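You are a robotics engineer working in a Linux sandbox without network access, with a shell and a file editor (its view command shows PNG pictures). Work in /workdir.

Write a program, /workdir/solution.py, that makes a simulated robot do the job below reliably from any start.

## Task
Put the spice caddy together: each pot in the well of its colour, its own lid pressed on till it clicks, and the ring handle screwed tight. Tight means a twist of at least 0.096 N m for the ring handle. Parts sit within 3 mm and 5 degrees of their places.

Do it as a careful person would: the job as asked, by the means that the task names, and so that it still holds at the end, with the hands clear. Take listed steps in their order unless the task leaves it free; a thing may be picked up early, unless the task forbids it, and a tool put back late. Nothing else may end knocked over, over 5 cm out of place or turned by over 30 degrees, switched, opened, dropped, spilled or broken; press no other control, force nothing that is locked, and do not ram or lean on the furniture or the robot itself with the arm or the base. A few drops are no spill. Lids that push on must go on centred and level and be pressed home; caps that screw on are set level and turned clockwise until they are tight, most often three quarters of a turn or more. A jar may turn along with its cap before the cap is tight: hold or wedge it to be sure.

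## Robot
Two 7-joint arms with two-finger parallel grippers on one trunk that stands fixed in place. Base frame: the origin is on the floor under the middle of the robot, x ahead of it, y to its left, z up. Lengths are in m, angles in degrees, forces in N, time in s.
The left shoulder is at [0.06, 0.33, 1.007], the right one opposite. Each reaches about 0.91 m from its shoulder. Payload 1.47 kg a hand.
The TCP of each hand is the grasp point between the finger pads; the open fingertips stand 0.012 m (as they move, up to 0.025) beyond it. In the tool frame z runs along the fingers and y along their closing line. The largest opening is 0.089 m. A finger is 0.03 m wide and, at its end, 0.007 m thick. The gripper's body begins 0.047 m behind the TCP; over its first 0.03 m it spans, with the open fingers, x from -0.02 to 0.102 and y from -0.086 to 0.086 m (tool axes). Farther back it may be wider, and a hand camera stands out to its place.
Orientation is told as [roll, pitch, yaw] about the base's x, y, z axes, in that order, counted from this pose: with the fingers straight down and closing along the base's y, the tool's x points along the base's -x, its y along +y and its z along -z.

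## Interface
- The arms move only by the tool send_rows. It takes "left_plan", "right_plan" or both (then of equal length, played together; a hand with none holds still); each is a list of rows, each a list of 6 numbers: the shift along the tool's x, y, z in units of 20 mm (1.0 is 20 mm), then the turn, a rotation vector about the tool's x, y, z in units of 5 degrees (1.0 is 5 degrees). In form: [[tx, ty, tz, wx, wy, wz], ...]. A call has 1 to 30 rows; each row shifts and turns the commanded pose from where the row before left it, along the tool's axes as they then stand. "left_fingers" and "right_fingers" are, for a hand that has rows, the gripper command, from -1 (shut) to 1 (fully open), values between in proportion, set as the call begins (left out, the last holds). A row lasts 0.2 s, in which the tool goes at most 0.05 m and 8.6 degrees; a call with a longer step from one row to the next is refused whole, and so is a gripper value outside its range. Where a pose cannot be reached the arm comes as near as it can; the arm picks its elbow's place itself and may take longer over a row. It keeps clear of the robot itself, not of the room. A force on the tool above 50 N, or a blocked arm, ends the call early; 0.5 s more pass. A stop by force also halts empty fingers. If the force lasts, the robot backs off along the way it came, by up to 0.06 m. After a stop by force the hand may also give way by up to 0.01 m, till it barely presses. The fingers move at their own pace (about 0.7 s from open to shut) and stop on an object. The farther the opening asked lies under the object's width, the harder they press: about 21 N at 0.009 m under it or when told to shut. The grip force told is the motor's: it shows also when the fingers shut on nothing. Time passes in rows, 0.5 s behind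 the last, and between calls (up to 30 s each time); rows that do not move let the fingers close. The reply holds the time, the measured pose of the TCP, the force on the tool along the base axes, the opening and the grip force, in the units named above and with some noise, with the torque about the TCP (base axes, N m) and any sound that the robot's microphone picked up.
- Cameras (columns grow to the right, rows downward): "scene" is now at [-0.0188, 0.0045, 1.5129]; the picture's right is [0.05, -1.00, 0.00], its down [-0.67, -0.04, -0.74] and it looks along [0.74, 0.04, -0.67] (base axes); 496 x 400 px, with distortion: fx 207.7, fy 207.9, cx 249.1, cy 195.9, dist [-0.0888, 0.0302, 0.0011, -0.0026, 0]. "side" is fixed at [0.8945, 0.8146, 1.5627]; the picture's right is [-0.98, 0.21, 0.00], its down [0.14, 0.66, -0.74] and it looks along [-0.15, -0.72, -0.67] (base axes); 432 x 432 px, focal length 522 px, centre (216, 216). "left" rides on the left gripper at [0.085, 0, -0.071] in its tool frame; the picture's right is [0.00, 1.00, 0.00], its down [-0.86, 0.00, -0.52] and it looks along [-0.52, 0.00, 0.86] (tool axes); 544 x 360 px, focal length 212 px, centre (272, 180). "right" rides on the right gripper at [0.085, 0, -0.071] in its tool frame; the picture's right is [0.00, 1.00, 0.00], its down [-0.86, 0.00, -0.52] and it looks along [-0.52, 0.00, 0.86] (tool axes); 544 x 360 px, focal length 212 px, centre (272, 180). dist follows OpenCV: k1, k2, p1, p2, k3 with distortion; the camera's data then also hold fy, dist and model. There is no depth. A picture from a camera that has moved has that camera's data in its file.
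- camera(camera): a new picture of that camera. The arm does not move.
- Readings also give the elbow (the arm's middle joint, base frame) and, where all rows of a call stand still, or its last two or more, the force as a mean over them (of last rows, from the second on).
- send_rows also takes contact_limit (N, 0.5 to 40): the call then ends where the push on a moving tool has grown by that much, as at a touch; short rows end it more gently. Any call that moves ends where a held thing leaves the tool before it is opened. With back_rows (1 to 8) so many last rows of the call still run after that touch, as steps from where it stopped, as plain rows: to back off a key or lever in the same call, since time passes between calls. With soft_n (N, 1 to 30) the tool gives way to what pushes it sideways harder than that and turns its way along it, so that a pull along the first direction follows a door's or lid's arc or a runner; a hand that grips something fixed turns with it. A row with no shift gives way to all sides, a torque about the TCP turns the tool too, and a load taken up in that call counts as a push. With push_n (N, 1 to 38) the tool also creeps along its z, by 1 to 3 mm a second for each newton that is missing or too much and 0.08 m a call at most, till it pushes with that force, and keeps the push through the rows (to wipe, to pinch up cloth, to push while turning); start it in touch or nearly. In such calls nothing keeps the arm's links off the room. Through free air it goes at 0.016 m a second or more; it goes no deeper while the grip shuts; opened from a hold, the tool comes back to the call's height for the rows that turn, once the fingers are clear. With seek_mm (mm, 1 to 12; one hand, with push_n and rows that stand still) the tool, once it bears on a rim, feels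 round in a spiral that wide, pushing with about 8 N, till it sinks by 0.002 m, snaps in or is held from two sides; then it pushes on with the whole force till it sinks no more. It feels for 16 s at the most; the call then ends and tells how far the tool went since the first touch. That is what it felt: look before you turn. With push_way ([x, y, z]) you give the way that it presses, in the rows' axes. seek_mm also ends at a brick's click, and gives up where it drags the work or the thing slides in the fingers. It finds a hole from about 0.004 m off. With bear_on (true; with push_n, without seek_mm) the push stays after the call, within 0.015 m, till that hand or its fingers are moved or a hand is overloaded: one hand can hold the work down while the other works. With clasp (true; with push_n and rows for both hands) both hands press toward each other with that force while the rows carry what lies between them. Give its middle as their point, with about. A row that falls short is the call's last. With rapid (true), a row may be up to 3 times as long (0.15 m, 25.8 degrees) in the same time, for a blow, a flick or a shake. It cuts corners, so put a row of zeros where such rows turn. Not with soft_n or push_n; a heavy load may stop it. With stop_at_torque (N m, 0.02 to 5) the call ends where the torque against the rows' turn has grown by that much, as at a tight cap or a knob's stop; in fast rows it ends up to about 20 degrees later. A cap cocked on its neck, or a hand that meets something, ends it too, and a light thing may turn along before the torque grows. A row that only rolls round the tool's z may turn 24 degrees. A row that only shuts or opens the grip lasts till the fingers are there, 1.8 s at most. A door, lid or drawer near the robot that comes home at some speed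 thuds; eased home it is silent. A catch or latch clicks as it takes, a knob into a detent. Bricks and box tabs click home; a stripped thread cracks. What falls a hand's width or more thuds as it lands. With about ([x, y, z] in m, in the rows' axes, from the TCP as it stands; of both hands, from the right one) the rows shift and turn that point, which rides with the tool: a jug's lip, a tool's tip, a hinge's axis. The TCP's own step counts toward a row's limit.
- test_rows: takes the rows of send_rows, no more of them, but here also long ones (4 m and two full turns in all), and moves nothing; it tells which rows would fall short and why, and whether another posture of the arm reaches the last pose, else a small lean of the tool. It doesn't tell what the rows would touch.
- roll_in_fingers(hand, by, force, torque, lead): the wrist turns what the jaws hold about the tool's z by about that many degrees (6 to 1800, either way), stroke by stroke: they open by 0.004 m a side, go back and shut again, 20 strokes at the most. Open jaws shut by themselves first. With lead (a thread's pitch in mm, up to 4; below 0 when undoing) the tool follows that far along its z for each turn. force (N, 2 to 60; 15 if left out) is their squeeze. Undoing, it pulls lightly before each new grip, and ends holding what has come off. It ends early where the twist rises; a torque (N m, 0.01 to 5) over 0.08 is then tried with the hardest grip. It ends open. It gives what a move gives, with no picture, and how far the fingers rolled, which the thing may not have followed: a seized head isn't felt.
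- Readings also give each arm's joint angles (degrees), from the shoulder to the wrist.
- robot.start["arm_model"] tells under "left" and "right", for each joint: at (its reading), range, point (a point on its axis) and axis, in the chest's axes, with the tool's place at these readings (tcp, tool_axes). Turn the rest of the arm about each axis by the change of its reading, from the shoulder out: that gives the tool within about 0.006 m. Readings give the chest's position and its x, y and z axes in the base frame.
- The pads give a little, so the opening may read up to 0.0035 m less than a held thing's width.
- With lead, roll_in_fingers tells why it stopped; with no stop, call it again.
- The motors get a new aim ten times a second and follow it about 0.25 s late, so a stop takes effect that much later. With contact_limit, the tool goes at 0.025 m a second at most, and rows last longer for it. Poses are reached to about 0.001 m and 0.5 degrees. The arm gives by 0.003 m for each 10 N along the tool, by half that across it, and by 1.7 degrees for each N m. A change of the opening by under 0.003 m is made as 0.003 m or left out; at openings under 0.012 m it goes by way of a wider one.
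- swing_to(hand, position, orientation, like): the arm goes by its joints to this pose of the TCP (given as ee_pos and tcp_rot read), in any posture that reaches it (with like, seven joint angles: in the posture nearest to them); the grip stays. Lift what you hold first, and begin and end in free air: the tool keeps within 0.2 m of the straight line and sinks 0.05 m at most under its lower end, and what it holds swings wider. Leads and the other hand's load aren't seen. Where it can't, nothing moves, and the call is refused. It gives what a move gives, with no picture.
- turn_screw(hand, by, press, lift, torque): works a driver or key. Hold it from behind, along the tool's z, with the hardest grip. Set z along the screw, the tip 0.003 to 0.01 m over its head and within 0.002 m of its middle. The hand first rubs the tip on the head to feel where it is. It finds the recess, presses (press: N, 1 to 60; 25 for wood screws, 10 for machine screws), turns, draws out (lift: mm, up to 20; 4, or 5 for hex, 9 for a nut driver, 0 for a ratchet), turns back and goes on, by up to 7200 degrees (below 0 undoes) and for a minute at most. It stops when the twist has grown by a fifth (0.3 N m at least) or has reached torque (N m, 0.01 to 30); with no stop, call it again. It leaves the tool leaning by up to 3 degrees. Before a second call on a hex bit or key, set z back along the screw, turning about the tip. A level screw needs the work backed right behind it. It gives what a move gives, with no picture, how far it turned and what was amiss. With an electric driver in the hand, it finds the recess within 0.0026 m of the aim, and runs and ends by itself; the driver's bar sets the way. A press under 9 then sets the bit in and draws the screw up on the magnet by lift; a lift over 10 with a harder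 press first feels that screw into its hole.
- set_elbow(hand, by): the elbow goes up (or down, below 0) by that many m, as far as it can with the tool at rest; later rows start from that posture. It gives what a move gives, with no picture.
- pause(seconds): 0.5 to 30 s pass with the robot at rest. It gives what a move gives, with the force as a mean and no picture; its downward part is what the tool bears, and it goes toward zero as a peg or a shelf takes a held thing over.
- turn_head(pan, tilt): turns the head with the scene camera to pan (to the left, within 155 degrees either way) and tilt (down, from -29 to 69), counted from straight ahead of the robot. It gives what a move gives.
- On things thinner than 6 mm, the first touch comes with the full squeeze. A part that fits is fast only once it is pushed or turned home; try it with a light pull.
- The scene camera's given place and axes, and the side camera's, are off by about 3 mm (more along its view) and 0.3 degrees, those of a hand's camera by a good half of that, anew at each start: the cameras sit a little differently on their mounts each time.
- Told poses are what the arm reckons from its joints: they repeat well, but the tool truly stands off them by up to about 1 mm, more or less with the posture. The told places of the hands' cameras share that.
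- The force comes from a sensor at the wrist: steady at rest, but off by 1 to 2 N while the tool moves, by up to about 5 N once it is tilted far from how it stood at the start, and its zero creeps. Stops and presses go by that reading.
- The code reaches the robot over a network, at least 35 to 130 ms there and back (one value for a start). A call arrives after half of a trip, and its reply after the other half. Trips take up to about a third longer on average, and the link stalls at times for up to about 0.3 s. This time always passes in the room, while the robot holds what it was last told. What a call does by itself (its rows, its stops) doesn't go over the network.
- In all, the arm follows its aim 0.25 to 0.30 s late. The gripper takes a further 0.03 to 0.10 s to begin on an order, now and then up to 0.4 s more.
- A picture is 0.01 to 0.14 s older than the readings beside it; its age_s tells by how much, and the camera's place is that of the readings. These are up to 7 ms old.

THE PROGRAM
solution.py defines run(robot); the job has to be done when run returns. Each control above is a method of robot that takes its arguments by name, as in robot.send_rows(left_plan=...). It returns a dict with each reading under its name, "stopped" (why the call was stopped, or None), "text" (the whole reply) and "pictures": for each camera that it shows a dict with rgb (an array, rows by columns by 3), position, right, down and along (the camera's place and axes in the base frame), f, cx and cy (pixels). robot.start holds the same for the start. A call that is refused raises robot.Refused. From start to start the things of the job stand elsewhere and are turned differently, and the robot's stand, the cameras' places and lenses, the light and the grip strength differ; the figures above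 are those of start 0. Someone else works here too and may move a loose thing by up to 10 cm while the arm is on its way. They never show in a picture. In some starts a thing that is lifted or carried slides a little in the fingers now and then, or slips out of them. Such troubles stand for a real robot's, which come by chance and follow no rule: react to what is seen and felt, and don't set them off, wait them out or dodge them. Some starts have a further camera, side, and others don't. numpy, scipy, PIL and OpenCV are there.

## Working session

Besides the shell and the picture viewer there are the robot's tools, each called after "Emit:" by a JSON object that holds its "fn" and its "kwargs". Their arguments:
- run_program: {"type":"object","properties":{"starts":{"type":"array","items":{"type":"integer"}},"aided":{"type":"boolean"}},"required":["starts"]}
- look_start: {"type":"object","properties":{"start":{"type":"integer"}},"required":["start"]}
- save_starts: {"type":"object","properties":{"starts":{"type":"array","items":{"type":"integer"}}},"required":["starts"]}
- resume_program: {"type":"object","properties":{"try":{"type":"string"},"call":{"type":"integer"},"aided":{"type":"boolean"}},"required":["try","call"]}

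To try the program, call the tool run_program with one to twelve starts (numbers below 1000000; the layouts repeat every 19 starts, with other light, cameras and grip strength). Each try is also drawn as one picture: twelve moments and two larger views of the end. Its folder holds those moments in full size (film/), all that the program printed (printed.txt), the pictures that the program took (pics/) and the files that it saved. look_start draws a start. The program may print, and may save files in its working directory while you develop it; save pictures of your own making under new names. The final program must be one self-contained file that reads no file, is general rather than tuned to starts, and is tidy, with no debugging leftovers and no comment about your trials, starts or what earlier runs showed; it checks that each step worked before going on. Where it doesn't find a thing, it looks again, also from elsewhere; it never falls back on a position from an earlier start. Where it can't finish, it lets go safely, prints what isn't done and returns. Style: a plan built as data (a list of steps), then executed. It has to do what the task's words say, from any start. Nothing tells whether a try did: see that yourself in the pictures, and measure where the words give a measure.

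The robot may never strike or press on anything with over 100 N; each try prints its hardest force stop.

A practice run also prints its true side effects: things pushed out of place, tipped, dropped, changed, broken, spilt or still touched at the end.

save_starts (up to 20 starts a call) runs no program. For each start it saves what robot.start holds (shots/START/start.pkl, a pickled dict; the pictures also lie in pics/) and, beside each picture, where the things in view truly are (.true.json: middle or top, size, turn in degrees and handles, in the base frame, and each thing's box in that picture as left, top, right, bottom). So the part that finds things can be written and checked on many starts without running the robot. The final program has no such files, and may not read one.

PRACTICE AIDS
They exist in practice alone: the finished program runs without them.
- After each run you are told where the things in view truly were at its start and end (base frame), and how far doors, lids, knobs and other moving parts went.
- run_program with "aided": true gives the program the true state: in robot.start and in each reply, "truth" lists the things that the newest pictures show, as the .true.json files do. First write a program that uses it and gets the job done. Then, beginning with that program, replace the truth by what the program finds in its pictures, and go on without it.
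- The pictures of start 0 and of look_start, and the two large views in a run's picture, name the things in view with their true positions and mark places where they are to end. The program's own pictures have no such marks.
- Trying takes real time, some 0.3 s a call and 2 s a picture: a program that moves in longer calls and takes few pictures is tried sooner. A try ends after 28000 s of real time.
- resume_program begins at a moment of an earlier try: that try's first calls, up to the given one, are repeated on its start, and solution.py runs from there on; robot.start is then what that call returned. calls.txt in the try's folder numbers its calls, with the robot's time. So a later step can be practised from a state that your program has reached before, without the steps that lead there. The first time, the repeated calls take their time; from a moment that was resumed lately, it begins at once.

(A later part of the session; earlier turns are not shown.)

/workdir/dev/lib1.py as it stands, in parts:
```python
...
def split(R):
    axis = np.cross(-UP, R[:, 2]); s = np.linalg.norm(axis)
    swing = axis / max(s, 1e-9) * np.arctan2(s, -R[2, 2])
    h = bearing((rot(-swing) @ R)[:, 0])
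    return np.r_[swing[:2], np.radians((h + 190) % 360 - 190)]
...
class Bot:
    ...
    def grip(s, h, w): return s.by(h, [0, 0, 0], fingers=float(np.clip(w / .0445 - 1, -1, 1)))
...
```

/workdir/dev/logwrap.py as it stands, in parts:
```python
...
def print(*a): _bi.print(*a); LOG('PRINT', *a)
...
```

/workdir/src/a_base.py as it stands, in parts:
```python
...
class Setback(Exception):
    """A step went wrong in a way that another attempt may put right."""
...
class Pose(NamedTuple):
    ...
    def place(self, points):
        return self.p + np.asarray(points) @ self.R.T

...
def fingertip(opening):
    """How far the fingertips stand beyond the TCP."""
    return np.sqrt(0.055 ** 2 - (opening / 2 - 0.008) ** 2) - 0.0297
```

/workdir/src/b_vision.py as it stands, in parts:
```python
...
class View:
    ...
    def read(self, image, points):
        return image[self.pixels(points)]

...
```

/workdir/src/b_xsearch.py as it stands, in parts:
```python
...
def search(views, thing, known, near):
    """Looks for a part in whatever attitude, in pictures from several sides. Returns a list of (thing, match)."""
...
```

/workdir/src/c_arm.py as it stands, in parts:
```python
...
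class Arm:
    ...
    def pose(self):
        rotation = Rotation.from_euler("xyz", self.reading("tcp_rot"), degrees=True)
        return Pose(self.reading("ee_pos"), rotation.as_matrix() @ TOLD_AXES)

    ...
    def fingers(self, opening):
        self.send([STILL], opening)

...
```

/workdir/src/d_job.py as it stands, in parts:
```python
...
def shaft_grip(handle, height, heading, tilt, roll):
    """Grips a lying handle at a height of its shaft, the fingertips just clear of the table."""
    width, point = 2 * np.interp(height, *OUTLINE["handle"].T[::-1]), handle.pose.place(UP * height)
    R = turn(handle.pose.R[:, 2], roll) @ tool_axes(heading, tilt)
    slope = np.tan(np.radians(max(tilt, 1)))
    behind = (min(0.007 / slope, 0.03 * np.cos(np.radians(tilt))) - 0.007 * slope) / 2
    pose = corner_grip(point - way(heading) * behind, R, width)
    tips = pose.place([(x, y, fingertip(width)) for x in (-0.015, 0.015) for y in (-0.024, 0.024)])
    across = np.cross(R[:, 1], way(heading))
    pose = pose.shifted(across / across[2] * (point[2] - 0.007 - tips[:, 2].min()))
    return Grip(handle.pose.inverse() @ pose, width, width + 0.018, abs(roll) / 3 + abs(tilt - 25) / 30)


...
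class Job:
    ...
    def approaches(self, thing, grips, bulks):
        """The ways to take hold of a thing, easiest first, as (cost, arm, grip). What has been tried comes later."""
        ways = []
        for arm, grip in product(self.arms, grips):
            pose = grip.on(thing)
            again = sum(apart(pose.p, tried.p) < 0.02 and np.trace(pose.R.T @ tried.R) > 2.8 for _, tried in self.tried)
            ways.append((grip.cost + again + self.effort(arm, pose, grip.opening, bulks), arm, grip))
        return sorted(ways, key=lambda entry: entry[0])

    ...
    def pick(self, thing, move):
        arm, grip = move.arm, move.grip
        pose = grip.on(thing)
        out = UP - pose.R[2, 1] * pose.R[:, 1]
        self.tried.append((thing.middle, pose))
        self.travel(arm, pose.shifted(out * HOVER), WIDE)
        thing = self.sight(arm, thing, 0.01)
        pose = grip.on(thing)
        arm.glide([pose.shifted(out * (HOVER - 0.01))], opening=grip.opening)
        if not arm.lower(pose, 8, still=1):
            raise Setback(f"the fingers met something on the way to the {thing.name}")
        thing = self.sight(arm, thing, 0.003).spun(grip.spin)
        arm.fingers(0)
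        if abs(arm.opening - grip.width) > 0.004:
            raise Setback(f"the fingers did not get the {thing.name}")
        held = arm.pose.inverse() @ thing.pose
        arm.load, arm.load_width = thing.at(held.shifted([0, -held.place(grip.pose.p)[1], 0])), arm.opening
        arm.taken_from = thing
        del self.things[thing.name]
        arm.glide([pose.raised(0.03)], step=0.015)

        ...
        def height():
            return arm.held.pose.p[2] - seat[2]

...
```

```bash
cd /workdir && n=$(grep -n '===== set the ring' runs/029_start3/log.txt | head -1 | cut -d: -f1); sed -n "$n,\$p" runs/029_start3/log.txt | cut -c1-260 | sed 's/ J \[[^]]*\]//' | head -130
```

```text
===== set the ring handle on the stud
166 glide<park<travel l t=285.0 [469.0, 440.4, 1068.6] [0.2, 31.2, -179.8] F [0.2, -0.3, 0.0] Mz 0.01 o 0.04   
167 glide<park<travel l t=285.9 [470.8, 439.5, 1070.3] [0.1, 31.2, -179.9] F [-0.2, -0.2, 0.6] Mz 0.02 o 0.04   
168 glide<travel<look_from r t=288.7 [568.5, -119.7, 1047.8] [0.0, 28.0, 179.9] F [0.5, 0.0, -0.6] Mz 0.0 o 0.0888 {'fingers': 1.0}  
169 camera right look_from<survey<find 
   V found {'plate': [707, 72], 'handle': [770, -131]}
   PICK handle right cost 13.3 w=0.01556 spin 0.0 tilt 12 roll -10 head -80 -> tilt 12 roll -0 head 15 lean 95 at [ 0.775 -0.137  0.761]
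170 glide<travel<pick r t=297.2 [759.7, -149.3, 836.9] [-10.3, 11.8, 100.1] F [0.3, -0.1, -0.4] Mz 0.0 o 0.0888 {'fingers': 1.0}  cpu=4.8
171 camera right sight<pick<take 
   V refine handle  m=0.65 err [-0.1, -0.4, 0.3] yaw -0.1 tilt 95
172 glide<pick<take r t=298.5 [760.1, -148.2, 827.2] [-10.1, 11.8, 101.3] F [0.6, -0.2, -0.7] Mz -0.01 o 0.0336 {'fingers': -0.25}  
173 lower<pick<take r t=301.1 [767.9, -147.2, 783.7] [-10.1, 11.8, 101.3] F [0.5, -0.2, -0.6] Mz 0.0 o 0.0336 {'contact_limit': 8}  
174 camera right sight<pick<take 
   V refine handle  m=0.63 err [-0.1, -0.7, 0.3] yaw -0.4 tilt 95
175 fingers<pick<take r t=302.5 [769.2, -145.9, 789.5] [-10.6, 11.7, 101.6] F [-0.1, 0.0, 5.7] Mz 0.0 o 0.0 {'fingers': -1.0}  
PRINT set the ring handle on the stud: the fingers did not get the handle
176 glide<rise<free_hand l t=303.4 [470.4, 439.8, 1070.4] [0.1, 31.2, -179.9] F [0.2, -0.4, 0.6] Mz 0.05 o 0.04   
177 glide<rise<free_hand r t=304.3 [768.0, -146.6, 863.6] [-10.2, 11.8, 101.7] F [0.8, -0.2, 0.3] Mz -0.01 o 0.0  ['stopped in row 3 (right hand): the held thing left the tool; the commanded pose is now the measured one'] 
PRINT freeing the right hand: the right arm stopped: stopped in row 3 (right hand): the held thing left the tool; the commanded pose is now the measured one
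178 glide<rise<free_hand r t=305.4 [767.7, -146.7, 943.2] [-10.2, 11.8, 101.6] F [0.6, 0.1, -0.5] Mz -0.02 o 0.0   
===== set the ring handle on the stud
179 glide<travel<look_from r t=309.6 [568.1, -120.3, 1047.3] [0.2, 27.8, 179.9] F [0.6, 0.0, -0.6] Mz -0.01 o 0.0888 {'fingers': 1.0}  
180 camera right look_from<survey<find 
   V found {'plate': [707, 72], 'handle': [772, -130]}
   PICK handle right cost 14.2 w=0.01556 spin 0.0 tilt 12 roll -10 head -79 -> tilt 12 roll -0 head 15 lean 95 at [ 0.775 -0.137  0.761]
181 glide<travel<pick r t=317.9 [762.0, -148.4, 837.8] [-10.4, 11.9, 101.2] F [0.7, 0.3, -0.4] Mz -0.02 o 0.0888 {'fingers': 1.0}  cpu=4.7
182 camera right sight<pick<take 
   V refine handle  m=0.65 err [-1.1, -0.4, 0.3] yaw 0.8 tilt 95
183 glide<pick<take r t=319.6 [763.1, -147.8, 827.2] [-10.4, 11.9, 102.3] F [0.7, 0.1, -0.5] Mz -0.02 o 0.034 {'fingers': -0.25}  
184 lower<pick<take r t=323.0 [770.9, -145.8, 785.0] [-10.0, 11.9, 102.4] F [0.7, 0.1, -0.4] Mz -0.03 o 0.034 {'contact_limit': 8}  
185 camera right sight<pick<take 
   V refine handle  m=0.64 err [-0.8, -1.0, 0.3] yaw 0.6 tilt 95
186 fingers<pick<take r t=324.3 [771.5, -145.6, 787.4] [-10.2, 11.8, 102.4] F [0.3, -0.6, 2.0] Mz -0.01 o 0.0099 {'fingers': -1.0}  
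PRINT set the ring handle on the stud: the fingers did not get the handle
187 glide<rise<free_hand l t=325.4 [470.6, 439.7, 1070.3] [0.1, 31.2, -179.9] F [-0.1, -0.1, 0.3] Mz 0.02 o 0.04  ['stopped in row 2 (right hand): the held thing left the tool; the commanded pose is now the measured one'] 
PRINT freeing the left hand: the left arm stopped: stopped in row 2 (right hand): the held thing left the tool; the commanded pose is now the measured one
188 glide<rise<free_hand l t=326.3 [470.6, 439.7, 1070.3] [0.1, 31.2, -179.9] F [0.1, 0.0, 0.2] Mz 0.01 o 0.04   
189 glide<rise<free_hand r t=327.2 [771.9, -144.9, 861.5] [-10.4, 11.7, 102.4] F [0.2, 0.3, -0.1] Mz -0.02 o 0.0  ['stopped in row 2 (right hand): the held thing left the tool; the commanded pose is now the measured one'] 
PRINT freeing the right hand: the right arm stopped: stopped in row 2 (right hand): the held thing left the tool; the commanded pose is now the measured one
190 glide<rise<free_hand r t=329.1 [772.2, -145.5, 939.9] [-10.3, 11.7, 102.4] F [0.6, -0.4, 0.2] Mz 0.0 o 0.0   
191 glide<rise<free_hand r t=330.0 [772.0, -144.2, 941.0] [-10.3, 11.7, 102.4] F [0.8, 0.0, -0.6] Mz -0.02 o 0.0   
===== set the ring handle on the stud
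192 glide<travel<look_from r t=334.2 [567.3, -120.4, 1047.6] [-0.1, 28.1, -179.9] F [0.9, 0.0, -0.4] Mz -0.01 o 0.0888 {'fingers': 1.0}  
193 camera right look_from<survey<find 
   V found {'plate': [707, 72], 'handle': [774, -131]}
194 glide<travel<look_from r t=337.3 [597.4, -130.8, 907.6] [-0.1, 28.0, -179.9] F [1.0, 0.0, -0.3] Mz 0.01 o 0.0888 {'fingers': 1.0}  cpu=1.1
195 camera right look_from<search_for<find 
196 glide<travel<look_from r t=339.5 [698.3, -0.6, 908.0] [-0.1, 28.0, -179.9] F [0.5, 0.2, -0.4] Mz -0.01 o 0.0888 {'fingers': 1.0}  
197 camera right look_from<search_for<find 
198 glide<travel<look_from r t=342.2 [698.3, -261.2, 908.1] [0.0, 28.1, 180.0] F [0.9, -0.1, -0.6] Mz 0.0 o 0.0888 {'fingers': 1.0}  
199 camera right look_from<search_for<find 
   V finds [(0.47, [774, -131, 756]), (0.46, [774, -131, 757])]
   V SEARCH handle tilt 95 [ 774. -130.  757.] rests [(95, [-0.2, -0.5, 0.3])]
   PICK handle right cost 15.3 w=0.01556 spin 0.0 tilt 12 roll -10 head -78 -> tilt 12 roll -0 head 15 lean 95 at [ 0.775 -0.137  0.761]
200 glide<travel<pick r t=376.5 [764.3, -149.8, 837.7] [-10.2, 12.1, 102.3] F [0.8, -0.4, -0.4] Mz -0.01 o 0.0888 {'fingers': 1.0}  cpu=76.7
201 camera right sight<pick<take 
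   V refine handle  m=0.64 err [-0.8, -0.5, 0.3] yaw -0.1 tilt 95
202 glide<pick<take r t=378.3 [765.5, -149.3, 827.6] [-10.3, 12.1, 102.3] F [0.9, -0.4, -0.5] Mz -0.01 o 0.034 {'fingers': -0.25}  
203 lower<pick<take r t=380.9 [772.8, -146.5, 783.5] [-10.3, 11.8, 102.6] F [0.8, -0.3, -0.1] Mz 0.0 o 0.034 {'contact_limit': 8}  
204 camera right sight<pick<take 
   V refine handle  m=0.65 err [-0.5, -0.9, 0.3] yaw -0.2 tilt 95
205 fingers<pick<take r t=382.2 [774.6, -145.2, 789.9] [-10.9, 11.7, 102.6] F [0.6, 0.0, 7.6] Mz -0.01 o 0.0 {'fingers': -1.0}  
PRINT set the ring handle on the stud: the fingers did not get the handle
206 glide<rise<free_hand l t=383.2 [470.4, 439.8, 1070.3] [0.1, 31.2, -179.9] F [0.0, -0.5, -0.5] Mz 0.05 o 0.04   
207 glide<rise<free_hand r t=384.4 [773.3, -146.4, 862.7] [-10.3, 11.8, 102.6] F [0.8, -0.5, -0.4] Mz 0.0 o 0.0  ['stopped in row 3 (right hand): the held thing left the tool; the commanded pose is now the measured one'] 
PRINT freeing the right hand: the right arm stopped: stopped in row 3 (right hand): the held thing left the tool; the commanded pose is now the measured one
208 glide<rise<free_hand r t=386.3 [773.0, -145.5, 941.4] [-10.3, 11.8, 102.6] F [1.1, -0.4, -0.3] Mz -0.02 o 0.0   
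209 glide<rise<free_hand r t=387.2 [774.1, -146.8, 943.1] [-10.3, 11.8, 102.6] F [0.9, -0.2, -0.2] Mz -0.02 o 0.0   
===== set the ring handle on the stud
210 glide<travel<look_from r t=391.4 [567.8, -120.2, 1048.0] [0.0, 28.2, -179.8] F [1.1, -0.4, -0.1] Mz 0.02 o 0.0888 {'fingers': 1.0}  
211 camera right look_from<survey<find 
   V found {'plate': [707, 72], 'handle': [777, -131]}
   PICK handle right cost 15.7 w=0.01556 spin 0.0 tilt 12 roll 10 head 105 -> tilt 12 roll -0 head 120 lean 95 at [ 0.726 -0.195  0.761]
212 glide<travel<pick r t=400.2 [769.2, -158.5, 836.9] [10.3, 11.7, -74.7] F [0.9, -0.1, -0.2] Mz 0.03 o 0.0888 {'fingers': 1.0}  cpu=4.2
213 camera right sight<pick<take 
   V refine handle  m=0.64 err [0.2, -0.9, 0.3] yaw 0.8 tilt 95
214 glide<pick<take r t=401.6 [771.4, -156.5, 827.1] [9.9, 11.8, -73.5] F [0.7, -0.4, 0.0] Mz 0.02 o 0.0331 {'fingers': -0.25}  
215 lower<pick<take r t=404.1 [778.4, -154.2, 783.8] [10.4, 11.7, -73.4] F [0.8, -0.4, -0.2] Mz 0.02 o 0.0331 {'contact_limit': 8}  
216 camera right sight<pick<take 
   V refine handle  m=0.69 err [0.1, -1.0, 0.3] yaw 0.4 tilt 95
217 fingers<pick<take r t=405.4 [778.6, -154.2, 783.8] [10.4, 11.7, -73.4] F [1.2, -0.3, -0.2] Mz 0.03 o 0.0147 {'fingers': -1.0}  
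218 glide<pick<take r t=406.7 [778.4, -154.8, 813.8] [10.4, 11.7, -73.4] F [0.3, -0.3, -1.4] Mz 0.01 o 0.0147   
219 glide<travel<set_down r t=408.7 [711.4, -170.6, 814.1] [0.3, 12.0, -59.7] F [0.8, -0.1, -1.5] Mz 0.01 o 0.0147   
220 lower<set_down<take r t=411.4 [712.3, -170.3, 784.5] [0.4, 12.1, -59.6] F [0.1, -0.5, 2.7] Mz 0.03 o 0.0147 {'contact_limit': 6}  
221 fingers<let_go<set_down r t=413.0 [712.2, -170.3, 784.2] [0.3, 12.1, -59.7] F [0.9, -0.2, -0.3] Mz 0.01 o 0.0575 {'fingers': 0.3}  
222 glide<rise<let_go r t=414.3 [711.4, -170.9, 883.4] [0.4, 12.1, -59.7] F [0.8, -0.2, -0.2] Mz 0.0 o 0.0575   
223 glide<travel<look_from r t=419.7 [568.7, -120.6, 1047.3] [0.2, 28.0, -179.6] F [0.9, -0.5, -0.6] Mz 0.03 o 0.0883 {'fingers': 1.0}  
224 camera right look_from<survey<find 
   V found {'plate': [707, 72], 'handle': [700, -152]}
   PICK handle left cost 5.3 w=0.01556 spin 0.0 tilt 56 roll -0 head -62 -> tilt -39 roll -0 head -135 lean 0 at [ 0.625 -0.075  0.75 ]
225 glide<park<travel r t=427.8 [469.5, -440.8, 1069.9] [-0.2, 30.7, 179.8] F [0.7, -0.5, -0.5] Mz 0.03 o 0.0883   cpu=5.1
226 glide<travel<pick l t=432.6 [704.8, -160.7, 833.4] [-0.1, 56.0, 118.0] F [0.6, -1.3, 0.6] Mz 0.01 o 0.0888 {'fingers': 1.0}  
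227 camera left sight<pick<take 
   V refine handle  m=0.62 err [0.1, -1.2, 0.3] yaw -0.4 tilt 95
228 glide<pick<take l t=433.9 [704.3, -159.1, 823.4] [0.0, 55.9, 119.7] F [0.9, -1.0, 0.6] Mz -0.03 o 0.0336 {'fingers': -0.25}  
229 lower<pick<take l t=436.5 [704.7, -159.1, 779.1] [0.0, 55.9, 119.7] F [0.7, -1.0, 0.3] Mz -0.01 o 0.0336 {'contact_limit': 8}  
230 camera left sight<pick<take 
   V refine handle  m=0.59 err [-0.1, -1.0, 0.3] yaw -0.3 tilt 95
231 fingers<pick<take l t=437.8 [704.5, -159.0, 778.8] [0.0, 55.9, 119.7] F [1.3, -0.4, 0.3] Mz -0.08 o 0.0147 {'fingers': -1.0}  
232 glide<pick<take l t=439.2 [704.6, -158.2, 808.8] [0.1, 55.9, 119.8] F [1.2, -0.8, -1.0] Mz -0.05 o 0.0147   
233 glide<travel<set_down l t=444.2 [611.1, -90.0, 820.1] [0.2, -38.8, 44.9] F [-0.2, 0.3, -0.2] Mz -0.04 o 0.0147   
234 lower<set_down<take l t=447.0 [610.5, -89.7, 788.6] [0.2, -38.9, 44.9] F [-0.3, 0.3, -0.6] Mz -0.03 o 0.0147 {'contact_limit': 6}  
235 fingers<let_go<set_down l t=448.1 [610.5, -89.9, 788.8] [0.2, -38.9, 44.9] F [-0.2, 0.4, 0.9] Mz -0.03 o 0.0573 {'fingers': 0.3}  
236 glide<rise<let_go l t=449.5 [610.8, -90.6, 888.9] [0.1, -38.8, 44.9] F [-0.2, 0.2, 0.6] Mz -0.03 o 0.0573   
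   PICK handle left cost 1.7 w=0.007 spin 0.0 tilt 20 roll 0 head -45 -> tilt 20 roll 0 head 23 lean 0 at [0.707 0.072 0.763]
237 glide<travel<pick l t=454.5 [621.4, -71.8, 905.0] [0.0, 19.9, 135.2] F [0.0, -0.5, 0.3] Mz 0.02 o 0.0888 {'fingers': 1.0}  
238 camera left sight<pick<take 
   V refine handle stands m=0.49 err [0.6, -1.8, 0.0] yaw -1.1 tilt 0
239 glide<pick<take l t=456.2 [621.7, -73.1, 895.0] [0.0, 20.0, 135.1] F [0.0, -0.3, 0.5] Mz 0.01 o 0.0361 {'fingers': -0.19}  
240 lower<pick<take l t=458.7 [621.7, -72.4, 850.1] [0.0, 20.0, 134.7] F [0.0, -0.5, 0.0] Mz 0.03 o 0.0361 {'contact_limit': 8}  
241 camera left sight<pick<take 
   V refine handle stands m=0.50 err [0.2, -1.0, 0.0] yaw -0.5 tilt 0
242 fingers<pick<take l t=460.1 [621.7, -72.5, 850.3] [0.0, 20.0, 134.6] F [-0.1, -0.4, 0.1] Mz 0.02 o 0.0064 {'fingers': -1.0}  
243 glide<pick<take l t=461.5 [621.6, -73.1, 880.2] [0.0, 20.0, 134.7] F [0.2, -0.5, -0.7] Mz 0.02 o 0.0064   
244 glide<travel<sight_seat l t=465.0 [614.2, 33.9, 938.5] [-0.1, 20.2, -157.7] F [0.2, 0.0, -0.5] Mz 0.02 o 0.0064   
245 camera left sight_seat<insert<start_handle 
   V in_hand handle  m=0.45 err [0.5, -0.3, 0.2] yaw 1.3 tilt 0
   V refit_plate plate stands m=0.58 err [0.8, 0.4, 0.0] yaw -0.4 tilt 0
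246 glide<travel<insert l t=467.8 [703.0, 70.5, 892.6] [0.2, 19.8, -157.6] F [0.1, 0.2, -0.8] Mz 0.0 o 0.0064   cpu=0.6
247 rest<insert<start_handle l t=468.9 [703.0, 70.7, 892.9] [0.2, 19.8, -157.6] F [-0.3, 0.1, -0.7] Mz 0.0 o 0.0064   
248 lower<insert<start_handle l t=472.3 [703.1, 70.6, 863.3] [0.2, 19.9, -157.6] F [0.9, 0.0, 3.2] Mz 0.0 o 0.0064 {'contact_limit': 8}  
249 start_handle<action l t=477.1 [705.6, 76.2, 863.0] [0.2, 20.3, 112.0] F [-2.9, -2.4, 2.1] Mz 0.03 o 0.0064   
250 bear<start_handle<action l t=478.4 [705.6, 76.2, 863.0] [0.2, 20.3, 112.0] F [-2.0, -2.8, -0.6] Mz 0.02 o 0.0064   
251 bear<start_handle<action l t=479.8 [705.5, 76.2, 863.0] [0.2, 20.3, 112.0] F [1.8, -3.8, -3.5] Mz 0.04 o 0.0064   
252 bear<start_handle<action l t=481.1 [705.7, 76.2, 863.0] [0.3, 20.2, 112.1] F [-2.9, -2.2, -0.9] Mz 0.02 o 0.0064   
253 bear<start_handle<action l t=482.5 [705.7, 76.2, 863.0] [0.3, 20.2, 112.1] F [-2.9, -2.2, -1.0] Mz 0.04 o 0.0064   
254 bear<start_handle<action l t=483.8 [705.6, 76.3, 863.0] [0.2, 20.3, 112.1] F [-0.9, -3.6, -0.4] Mz 0.04 o 0.0064   
255 fingers<let_go<start_handle l t=485.0 [706.7, 77.4, 863.6] [-0.1, 20.0, 112.4] F [-0.1, -0.1, 0.4] Mz 0.01 o 0.058 {'fingers': 0.3}  
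256 glide<rise<let_go l t=486.3 [706.4, 78.4, 963.2] [-0.2, 20.0, 112.3] F [-0.2, -0.4, 0.4] Mz 0.03 o 0.058   
===== screw the ring handle tight
```

```bash
cd /workdir && cat src/c_arm.py; sed -n 294,330p src/d_job.py
```

```text
# ---------------------------------------------------------------- the arms

WIDE = 0.089
CAMERA = np.array([0.085, 0.0, -0.0706])        # in the tool frame
WRIST_BACK, WRIST_ASIDE, ARM_LENGTH = 0.2468, 0.0757, 0.649
TOLD_AXES = np.diag([-1.0, 1.0, -1.0])
STILL = [0.0] * 6
STIFFNESS = 1600                                # N/m, of the arm at the tool


@cache
def hand_points(opening):
    """Outer points of the fingers as they close, the gripper's body and the wrist, in the tool frame."""
    half, tip = opening / 2, fingertip(opening - 0.015)
    fingers = [(x, side * (half + out), tip - back) for x, side in product((-0.015, 0, 0.015), (-1, 1))
               for out, back in ((0, 0), (0.008, 0), (0.012, 0.015), (0.017, 0.03), (0.026, 0.045))]
    body = product((-0.02, 0.02, 0.06, 0.102), np.linspace(-0.086, 0.086, 7), (-0.047, -0.077))
    wrist = product((-0.05, 0.05), (-0.05, 0, 0.05), (-0.11, -0.15, -0.19))
    elbowward = product((-0.13, 0.05), (-0.06, 0, 0.06), (-0.22, -0.27))
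    return np.array([*fingers, *body, *wrist, *elbowward])


def clearance(points, bulks):
    """The least distance of points from a set of upright cylinders."""
    if not len(bulks):
        return np.inf
    aside = apart(points[:, None, :2], bulks[:, :2]) - bulks[:, 2]
    return np.maximum(aside, points[:, 2:] - bulks[:, 3]).min()


class Arm:
    """One arm. `aim` follows the commanded pose that the rows act on; `pose` is the measured one."""

    def __init__(self, robot, side, readings):
        self.robot, self.side, self.readings = robot, side, readings
        self.sign = 1 if side == "left" else -1
        self.shoulder = np.array([0.06, 0.33 * self.sign, 1.007])
        self.parking = Pose(np.array([0.47, 0.44 * self.sign, 1.07]), tool_axes(0, 31))
        self.aim = self.pose
        self.load = None                        # the thing held, with its pose in the tool frame
        self.load_width = None
        self.taken_from = None                  # the load as it stood before
        self.sounds = ""
        self.camera_shifts = []                 # how far the camera sits off its told place, by each of some pictures

    def reading(self, name):
        return np.array(self.readings[f"{self.side}_{name}"], float)

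    @property
    def pose(self):
        rotation = Rotation.from_euler("xyz", self.reading("tcp_rot"), degrees=True)
        return Pose(self.reading("ee_pos"), rotation.as_matrix() @ TOLD_AXES)

    @property
    def opening(self):
        return float(self.reading("opening"))

    @property
    def push(self):
        """The force with which the tool bears down."""
        return self.reading("wrist_force")[2]

    @property
    def camera_shift(self):
        return np.median(self.camera_shifts or [np.zeros(3)], axis=0)

    @property
    def holds(self):
        return bool(self.load) and abs(self.opening - self.load_width) < 0.004

    @property
    def contortion(self):
        """How far the shoulder or the wrist has rolled round. Beyond a right angle it costs reach."""
        return abs(self.reading("joint angles")[[0, 2, 4]]).max()

    @property
    def held(self):
        """The load, with its pose in the base frame."""
        return self.load.at(self.pose @ self.load.pose)

    def radial(self, point):
        return bearing(point - self.shoulder)

    def slack(self, pose):
        """How much farther the arm could stretch at this pose."""
        wrist = pose.place([0, 0, -WRIST_BACK]) - self.shoulder
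        along = wrist @ pose.R[:, 2]
        return ARM_LENGTH - np.hypot(along, np.sqrt(wrist @ wrist - along ** 2) - WRIST_ASIDE)

    def lean_and_heading(self, pose):
        """The tool's lean as a level rotation vector, and its heading within half a turn of radial."""
        axis = np.cross(pose.R[:, 2], UP)
        sine = np.linalg.norm(axis)
        lean = axis / max(sine, 1e-9) * np.degrees(np.arctan2(sine, -pose.R[2, 2]))
        radial = self.radial(pose.p)
        return np.r_[lean[:2], radial + wrap(bearing(turn(lean, -1) @ pose.R[:, 0]) - radial)]

    def between(self, start, end, step=0.045, angle=8.0):
        """Evenly spaced poses after `start`, up to `end`."""
        a, b = self.lean_and_heading(start), self.lean_and_heading(end)
        swing = apart(a, b) + abs(a[2] - b[2])
        count = int(np.ceil(max(np.linalg.norm(end.p - start.p) / step, swing / angle, 1e-3)))
        poses = []
        for share in np.arange(1, count + 1) / count:
            x, y, heading = a + (b - a) * share
            poses.append(Pose(start.p + (end.p - start.p) * share, turn([x, y, 0], 1) @ tool_axes(heading, 0)))
        return poses

    def call(self, control, **arguments):
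        try:
            reply = getattr(self.robot, control)(**arguments)
        except self.robot.Refused as refusal:
            raise Setback(f"the {self.side} arm refused: {refusal}") from refusal
        self.readings.update(reply)
        self.sounds += " ".join(line for line in reply["text"].splitlines() if line.startswith("heard"))
        return reply

    def send(self, rows, opening=None, **options):
        if opening is not None:
            options[f"{self.side}_fingers"] = float(np.clip(2 * opening / WIDE - 1, -1, 1))
        return self.call("send_rows", **{f"{self.side}_plan": rows}, **options)

    def move(self, stops, step=0.045, still=0, **options):
        """Goes through the stops. Returns False where a limit given in the options ended the move."""
        poses = [self.aim]
        for stop in stops:
            poses += self.between(poses[-1], stop, step)
        steps = [a.inverse() @ b for a, b in zip(poses, poses[1:])]
        rows = [np.r_[s.p / 0.02, Rotation.from_matrix(s.R).as_rotvec(degrees=True) / 5].tolist() for s in steps]
        rows += [STILL] * still
        for first in range(0, len(rows), 30):
            reply = self.send(rows[first:first + 30], **options)
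            why = reply["stopped"]
            if why or "out of reach" in reply["text"]:
                self.aim = self.pose
                if not why:
                    raise OutOfReach(f"the {self.side} arm does not reach that far")
                if "as much as was asked" in why or "the amount asked" in why:
                    return False
                raise Setback(f"the {self.side} arm stopped: {why}")
        self.aim = poses[-1]
        return True

    def glide(self, stops, **options):
        """A move that ends in free air, where the measured pose tells what the commanded one is."""
        for _ in range(2):
            self.move(stops, still=1, **options)
            error = self.aim.inverse() @ self.pose
            angles = Rotation.from_matrix(error.R).as_rotvec(degrees=True)
            if np.linalg.norm(error.p) < 0.0016 and np.linalg.norm(angles) < 0.9:
                self.aim = self.aim @ Pose(error.p * 0.4, turn(angles, 0.3))
                return
            self.aim, stops = self.pose, stops[-1:]

    def rise(self, by, **options):
        """Goes up, as far as the arm reaches."""
        with suppress(OutOfReach):
            self.glide([self.aim.raised(max(0.0, by))], **options)

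    def lower(self, pose, limit, step=0.005, **options):
        """Goes straight down to the pose. Returns False where it met more than `limit` on the way."""
        if self.move([pose], step, contact_limit=limit, **options):
            return True
        self.aim = Pose(at_height(pose.p, self.pose.p[2]), pose.R)
        return False

    def fingers(self, opening):
        self.send([STILL], opening)

    def rest(self):
        self.send([STILL] * 3)

    def bear(self, push):
        """Edges the tool down or up till it bears down with about this force. Returns whether it came to that."""
        for _ in range(7):
            if abs(push - self.push) < 1:
                self.aim = Pose(at_height(self.aim.p, self.pose.p[2]), self.aim.R)
                return True
            self.move([self.aim.raised(np.clip((self.push - push) / STIFFNESS, -0.002, 0.003))], still=3)
        return False

    def twist(self, axis):
        """The torque on the tool about an upright axis, counted against a clockwise turn."""
        return self.reading("moment")[2] + np.cross(self.pose.p - axis, self.reading("wrist_force"))[2]

    def unfold(self):
        """Takes the posture that leaves the last joint most play either way."""
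        self.rise(1.08 - self.aim.p[2], opening=WIDE)
        angles = Rotation.from_matrix(self.parking.R @ TOLD_AXES).as_euler("xyz", degrees=True)
        self.call("swing_to", hand=self.side, position=self.parking.p.tolist(), orientation=angles.tolist(),
                  like=[-10.0, -25.0, 0.0, 135.0, 0.0, 40.0, 0.0])
        self.aim = self.parking if np.linalg.norm(self.pose.p - self.parking.p) < 0.003 else self.pose

    def look(self):
        picture = self.robot.camera(camera=self.side)["pictures"][self.side]
        if self.opening > 0.087 and len(self.camera_shifts) < 7:
            view = View(picture, self.pose, self.opening, self.camera_shift)
            self.camera_shifts.append(self.camera_shift + camera_error(view, self.opening))
        return View(picture, self.pose, self.opening, self.camera_shift)


    # ---- moving things

    def travel(self, arm, goal, opening=None):
        """Takes the hand to a pose, over whatever is in the way, with the other hand parked."""
        for other in self.arms:
            if other is not arm and apart(other.aim.p, other.parking.p) > 0.01:
                self.park(other)
        if arm.contortion > 110 and not arm.load:
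            arm.unfold()
        self.pass_over(arm, goal, opening)

    def park(self, arm):
        if arm.contortion < 110:
            self.pass_over(arm, arm.parking)
        if arm.contortion > 35:
            arm.unfold()

    def pass_over(self, arm, goal, opening=None):
        points = hand_points(max(arm.opening, opening or 0.0))
        if arm.load:
            points = np.vstack([points, arm.load.surface()])
        bulks = np.vstack([self.bulks(), [0, 0, 9, TABLE + 0.005]])
        for level in np.arange(min(arm.aim.p[2], goal.p[2]), TABLE + 0.35, 0.01):
            ends = [pose.raised(max(0.0, level - pose.p[2])) for pose in (arm.aim, goal)]
            if all(clearance(pose.place(points), bulks) > 0.01 for pose in arm.between(*ends, step=0.015)):
                break
        else:
            ends = []
        arm.glide([*ends, goal], step=0.03 if arm.load else 0.045, opening=opening)

    def sight(self, arm, thing, reach):
        """Looks at a thing from close by."""
        view, others = arm.look(), self.present(but=thing.name)
        seen = refine(view, thing, others, reach)
        if not seen or thing.colour and colour_of(view, seen, others) not in ("", thing.colour):
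            raise Setback(f"the {thing.name} is not where it was")
        self.note(seen)
```

```bash
cd /workdir && cat > dev/grips.py <<'E'
import glob,re,collections
C=collections.defaultdict(list)
for f in sorted(glob.glob('runs/02[0-9]*/log.txt')):
    L=open(f).read().split('\n')
    for i,l in enumerate(L):
        m=re.search(r'PICK handle (\w+) cost ([\d.]+) w=([\d.]+) spin (\S+) tilt (\S+) roll (\S+) head (\S+)',l)
        if m and float(m[3])>0.01 and float(m[3])<0.03:
            for l2 in L[i+1:i+16]:
                if 'PICK' in l2 or 'PRINT' in l2: break
                m2=re.search(r'fingers<pick.* F \[(.*?)\] Mz \S+ o ([\d.]+)',l2)
                if m2: C[(m[3],int(m[5]),abs(int(m[6])))].append((f.split('/')[1].replace('_start','/'),float(m2[2])));break
for k in sorted(C):
    v=C[k]; print(k,len(v),'bad:',[x for x in v if abs(x[1]-float(k[0]))>0.002], 'range', min(x[1] for x in v), max(x[1] for x in v))
E
python3 dev/grips.py; grep -n -A12 '^OUTLINE' src/*.py; grep -n -A4 'def fingertip' src/*.py; grep -n 'ON_ITS_SIDE =' src/*.py
```

```text
('0.01556', 0, 10) 1 bad: [] range 0.0143 0.0143
('0.01556', 12, 10) 5 bad: [('028/41', 0.0), ('029/3', 0.0), ('029/3', 0.0099), ('029/3', 0.0)] range 0.0 0.0147
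('0.01556', 25, 0) 13 bad: [] range 0.0144 0.0149
('0.01556', 35, 0) 2 bad: [] range 0.0144 0.0144
('0.01556', 45, 5) 1 bad: [] range 0.0148 0.0148
('0.01556', 56, 0) 25 bad: [] range 0.0147 0.0149
('0.01556', 56, 15) 1 bad: [] range 0.0148 0.0148
src/a_base.py:27:OUTLINE = {kind: np.array(points) / 1000 for kind, points in {
src/a_base.py-28-    "plate": [(84, 0), (84, 10)],
src/a_base.py-29-    "pot": [(18, 0), (18, 6), (25, 9.5), (25, 37), (25.5, 37), (25.5, 40)],
src/a_base.py-30-    "lid": [(22, 0), (22, 5.5), (26, 5.5), (26, 7.5), (23.7, 7.5), (20, 13), (15, 16.3), (4.5, 18.5),
src/a_base.py-31-            (4.5, 24), (8, 25), (8, 33), (0, 38)],
src/a_base.py-32-    "handle": [(11.5, 0), (11.5, 3.5), (7.3, 10), (6.7, 21), (8, 30), (4.7, 60), (6.5, 64.5), (4, 68)],
src/a_base.py-33-}.items()}
src/a_base.py-34-RING_RADIUS, RING_TUBE = 0.01575, 0.0036
src/a_base.py-35-HEIGHT = {"plate": 0.010, "pot": 0.040, "lid": 0.038, "handle": 0.104}
src/a_base.py-36-
src/a_base.py-37-
src/a_base.py-38-class Setback(Exception):
src/a_base.py-39-    """A step went wrong in a way that another attempt may put right."""
src/a_base.py:184:def fingertip(opening):
src/a_base.py-185-    """How far the fingertips stand beyond the TCP."""
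src/a_base.py-186-    return np.sqrt(0.055 ** 2 - (opening / 2 - 0.008) ** 2) - 0.0297
src/a_base.py-187-
src/a_base.py-188-
src/a_base.py:24:ON_ITS_SIDE = {"pot": (0.0253, 0.0), "lid": (0.025, 35.0), "handle": (0.0115, 4.6)}    # height of the origin, slope
```

```bash
cd /workdir && cat dev/ed.py && python3 - <<'E'
p='src/d_job.py'; s=open(p).read()
def rep(a,b):
    global s
    assert s.count(a)==1,a
    s=s.replace(a,b)
rep('''    """Grips a lying handle at a height of its shaft, the fingertips just clear of the table."""
''','''    """Grips a lying handle at a height of its shaft, the fingertips just clear of the table.

    A rolled hand reaches less deep, so it opens less and brings the pads' low corner nearer to that height.
    """
''')
rep('''    slope = np.tan(np.radians(max(tilt, 1)))
    behind = (min(0.007 / slope, 0.03 * np.cos(np.radians(tilt))) - 0.007 * slope) / 2
''','''    opening, slope = width + 0.018 - 0.0006 * abs(roll), np.tan(np.radians(max(tilt, 1)))
    behind = (min(0.007 / slope, 0.03 * np.cos(np.radians(tilt))) - 0.007 * slope) / 2 * (1 - abs(roll) / 17)
''')
rep('''    tips = pose.place([(x, y, fingertip(width)) for x in (-0.015, 0.015) for y in (-0.024, 0.024)])
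''','''    tips = pose.place([(x, side * (opening / 2 + 0.007), fingertip(width)) for x in (-0.015, 0.015) for side in (-1, 1)])
''')
rep('''pose, width, width + 0.018, abs(roll) / 3''','''pose, width, opening, abs(roll) / 3''')
rep('''        if abs(arm.opening - grip.width) > 0.004:
            raise Setback(f"the fingers did not get the {thing.name}")
''','''        if abs(arm.opening - grip.width) > 0.004:
            arm.fingers(grip.opening)
            raise Setback(f"the fingers did not get the {thing.name}")
''')
rep('''grip.cost + again + self.effort''','''grip.cost + 2 * again + self.effort''')
rep('''[(x, side * (opening / 2 + 0.007), fingertip(width)) for x in (-0.015, 0.015) for side in (-1, 1)]''','''[(x, y * (opening / 2 + 0.007), fingertip(width)) for x in (-0.015, 0.015) for y in (-1, 1)]''')
open(p,'w').write(s)
E
awk 'length>120' src/*.py; sh dev/mk logwrap; cat dev/res.py; grep -n 'PICK handle\|PRINT\|=====' runs/028_start41/log.txt | cut -c1-170
```

```text
def sub(s, old, new):
    assert s.count(old) == 1, (s.count(old), old)
    return s.replace(old, new)
def between(s, a, b, new):
    i = s.index(a); j = s.index(b, i) if b else len(s)
    return s[:i] + new + s[j:]

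def _run(robot):
    job = Job(robot)
    job.mounted |= {f'{c} {k}' for c in COLOURS for k in ('pot', 'lid')}
    job.get_ready()
    job.room.places += [np.array(p) for p in ((.55,-.25),(.78,-.25),(.58,.29),(.8,.22))]
    steps = [s for s in PLAN[1:] if not (s.parts and job.mounted.issuperset(s.parts))]
    left = carry_out(job, steps[:-1]) + carry_out(job, steps[-1:])
    print("Not done: " + "; ".join(step.what for step in left) if left else "The spice caddy is together.")
1:===== get ready and look over the table
13:===== put the blue pot in its well
44:===== put the white pot in its well
75:===== put the red pot in its well
103:===== put the green pot in its well
135:===== press the blue lid on
150:PRINT press the blue lid on: the right arm stopped: stopped in row 4 (right hand): the held thing left the tool; the commanded pose is now the measured one
154:===== press the blue lid on
180:===== press the white lid on
209:===== press the red lid on
236:===== press the green lid on
265:===== set the ring handle on the stud
270:   PICK handle right cost 13.3 w=0.01556 spin 0.0 tilt 12 roll -10 head -80 -> tilt 12 roll -0 head 15 lean 95 at [ 0.775 -0.137  0.761]
280:PRINT set the ring handle on the stud: the fingers did not get the handle
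284:===== set the ring handle on the stud
289:   PICK handle right cost 14.9 w=0.01556 spin 0.0 tilt 0 roll -10 head -81 -> tilt 0 roll 0 head 15 lean 95 at [ 0.75  -0.137  0.761]
306:   PICK handle right cost 4.6 w=0.01556 spin 0.0 tilt 56 roll -0 head 15 -> tilt -39 roll 0 head 75 lean 0 at [ 0.625 -0.175  0.75 ]
320:   PICK handle left cost 2.0 w=0.007 spin 0.0 tilt 20 roll 0 head -15 -> tilt 20 roll 0 head 23 lean 0 at [0.708 0.073 0.763]
345:===== screw the ring handle tight
448:===== draw the hands back
454:PRINT The spice caddy is together.
```

```bash
cd /workdir && sh dev/mk logwrap res && sed -n 162,168p runs/029_start3/calls.txt | cut -c1-150
```

```text
162 278.4 s send_rows
163 279.5 s send_rows
164 280.7 s send_rows
165 281.6 s send_rows
166 285.0 s send_rows
167 285.9 s send_rows
168 288.7 s send_rows
```

Emit:
{"fn": "resume_program", "kwargs": {"try": "029_start3", "call": 165, "aided": true}}

```text
start 3: the program ran to its end; ended at 624 s after 161 calls; force stops 0; side effects: none; picture: runs/030_start3/film.png
truly, at the start (base frame, m): caddy plate middle [0.707, 0.072, 0.758], turned -90.0 degrees; red spice pot middle [0.56, 0.287, 0.77], turned -76.0 degrees; green spice pot middle [0.783, 0.273, 0.77], turned -71.0 degrees; blue spice pot middle [0.566, 0.089, 0.77], turned -60.0 degrees; white spice pot middle [0.678, 0.206, 0.77], turned -108.0 degrees; ring handle middle [0.769, -0.13, 0.757], turned -167.0 degrees; red pot lid middle [0.661, -0.113, 0.769], turned 138.0 degrees; green pot lid middle [0.57, -0.134, 0.769], turned -67.0 degrees; blue pot lid middle [0.759, -0.241, 0.769], turned 111.0 degrees; white pot lid middle [0.623, -0.247, 0.769], turned 152.0 degrees
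truly, at the end (base frame, m): caddy plate middle [0.707, 0.072, 0.758], turned -91.0 degrees; red spice pot middle [0.672, 0.108, 0.774], turned -92.0 degrees; green spice pot middle [0.671, 0.037, 0.774], turned -58.0 degrees; blue spice pot middle [0.743, 0.036, 0.774], turned -62.0 degrees; white spice pot middle [0.743, 0.107, 0.774], turned -167.0 degrees; ring handle middle [0.707, 0.072, 0.811], turned 18.0 degrees; red pot lid middle [0.672, 0.108, 0.807], turned 153.0 degrees; green pot lid middle [0.671, 0.037, 0.807], turned -53.0 degrees; blue pot lid middle [0.743, 0.036, 0.807], turned 140.0 degrees; white pot lid middle [0.743, 0.107, 0.807], turned -179.0 degrees; water jug middle [0.65, 0.7, 0.855], turned -160.0 degrees; plain brass plate middle [0.75, -0.41, 0.76], turned 0.0 degrees
The spice caddy is together.
```

```bash
cd /workdir && grep -n 'PICK\|fingers<pick\|PRINT\|=====' runs/030_start3/log.txt | cut -c1-170; sed -n '/===== see that/,$p' runs/030_start3/log.txt | cut -c1-150; sh dev/mk; cp solution.py dev/final_v1.py
```

```text
12:===== set the ring handle on the stud
17:   PICK handle right cost 13.1 w=0.01556 spin 0.0 tilt 12 roll -10 head -80 -> tilt 12 roll -0 head 15 lean 95 at [ 0.8   -0.137  0.761]
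25:18 fingers<pick<take r t=323.6 [770.0, -154.6, 783.1] [-10.1, 12.0, 101.6] F [0.8, 0.1, -0.1] Mz -0.04 o 0.0145 J [11, 61, 12, 58, -28, 56, 108] {'fingers': -1.0}  
34:   PICK handle right cost 4.7 w=0.01556 spin 0.0 tilt 56 roll -0 head 15 -> tilt -39 roll 0 head 75 lean 0 at [ 0.625 -0.175  0.75 ]
42:31 fingers<pick<take r t=352.0 [758.7, -148.7, 778.1] [-0.1, 56.1, -165.2] F [0.8, -0.6, -0.5] Mz 0.08 o 0.0147 J [-16, 56, 35, 88, -152, 16, 124] {'fingers': -1.0}  
48:   PICK handle left cost 2.0 w=0.007 spin 0.0 tilt 20 roll 0 head -15 -> tilt 20 roll 0 head 23 lean 0 at [0.707 0.072 0.763]
57:43 fingers<pick<take l t=378.2 [620.0, -173.7, 850.4] [0.1, 20.0, 162.3] F [0.2, 0.1, 0.3] Mz 0.01 o 0.0064 J [33, 54, 19, 63, -32, 49, 42] {'fingers': -1.0}  
73:===== screw the ring handle tight
175:===== see that everything still holds
183:===== draw the hands back
188:PRINT The spice caddy is together.
===== see that everything still holds
156 glide<travel<look_from l t=616.1 [545.6, 72.0, 947.8] [-0.3, 27.8, 179.9] F [0.1, -0.4, 0.2] Mz 0.05 o 0.0888 J [-18, 5, 50, 125, -35, 32, 57] {'f
157 camera left look_from<inspect<action 
   V refit_plate plate stands m=0.58 err [0.2, 0.4, 0.0] yaw 0.4 tilt 0
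   V refine blue lid stands m=0.57 err [0.0, 0.5, 0.5] tilt 0
   V refine white lid stands m=0.46 err [0.1, 0.2, 0.5] tilt 0
   V refine red lid stands m=0.69 err [0.4, 0.2, 0.5] tilt 0
   V refine green lid stands m=0.63 err [0.3, 0.4, 0.5] tilt 0
===== draw the hands back
158 glide<rise<free_hand l t=618.2 [545.2, 71.7, 969.8] [-0.3, 27.8, 179.9] F [0.0, -0.6, 0.0] Mz 0.05 o 0.0888 J [-19, 2, 51, 124, -29, 34, 52]   cpu
159 glide<rise<free_hand r t=619.2 [470.0, -439.0, 1070.4] [-0.1, 30.8, 179.9] F [1.0, -0.2, -0.8] Mz 0.01 o 0.0584 J [-14, -32, -4, 141, 10, 42, -23]
160 glide<park<stand_clear l t=622.1 [469.2, 439.7, 1069.4] [0.0, 31.0, -180.0] F [0.4, -0.4, 0.5] Mz 0.04 o 0.0888 J [-14, -33, -4, 141, 11, 42, -24]
161 glide<park<stand_clear r t=623.5 [470.0, -439.2, 1070.4] [-0.1, 30.8, 179.9] F [1.3, -0.1, -0.9] Mz 0.0 o 0.0584 J [-14, -32, -4, 141, 10, 42, -23
PRINT The spice caddy is together.
```

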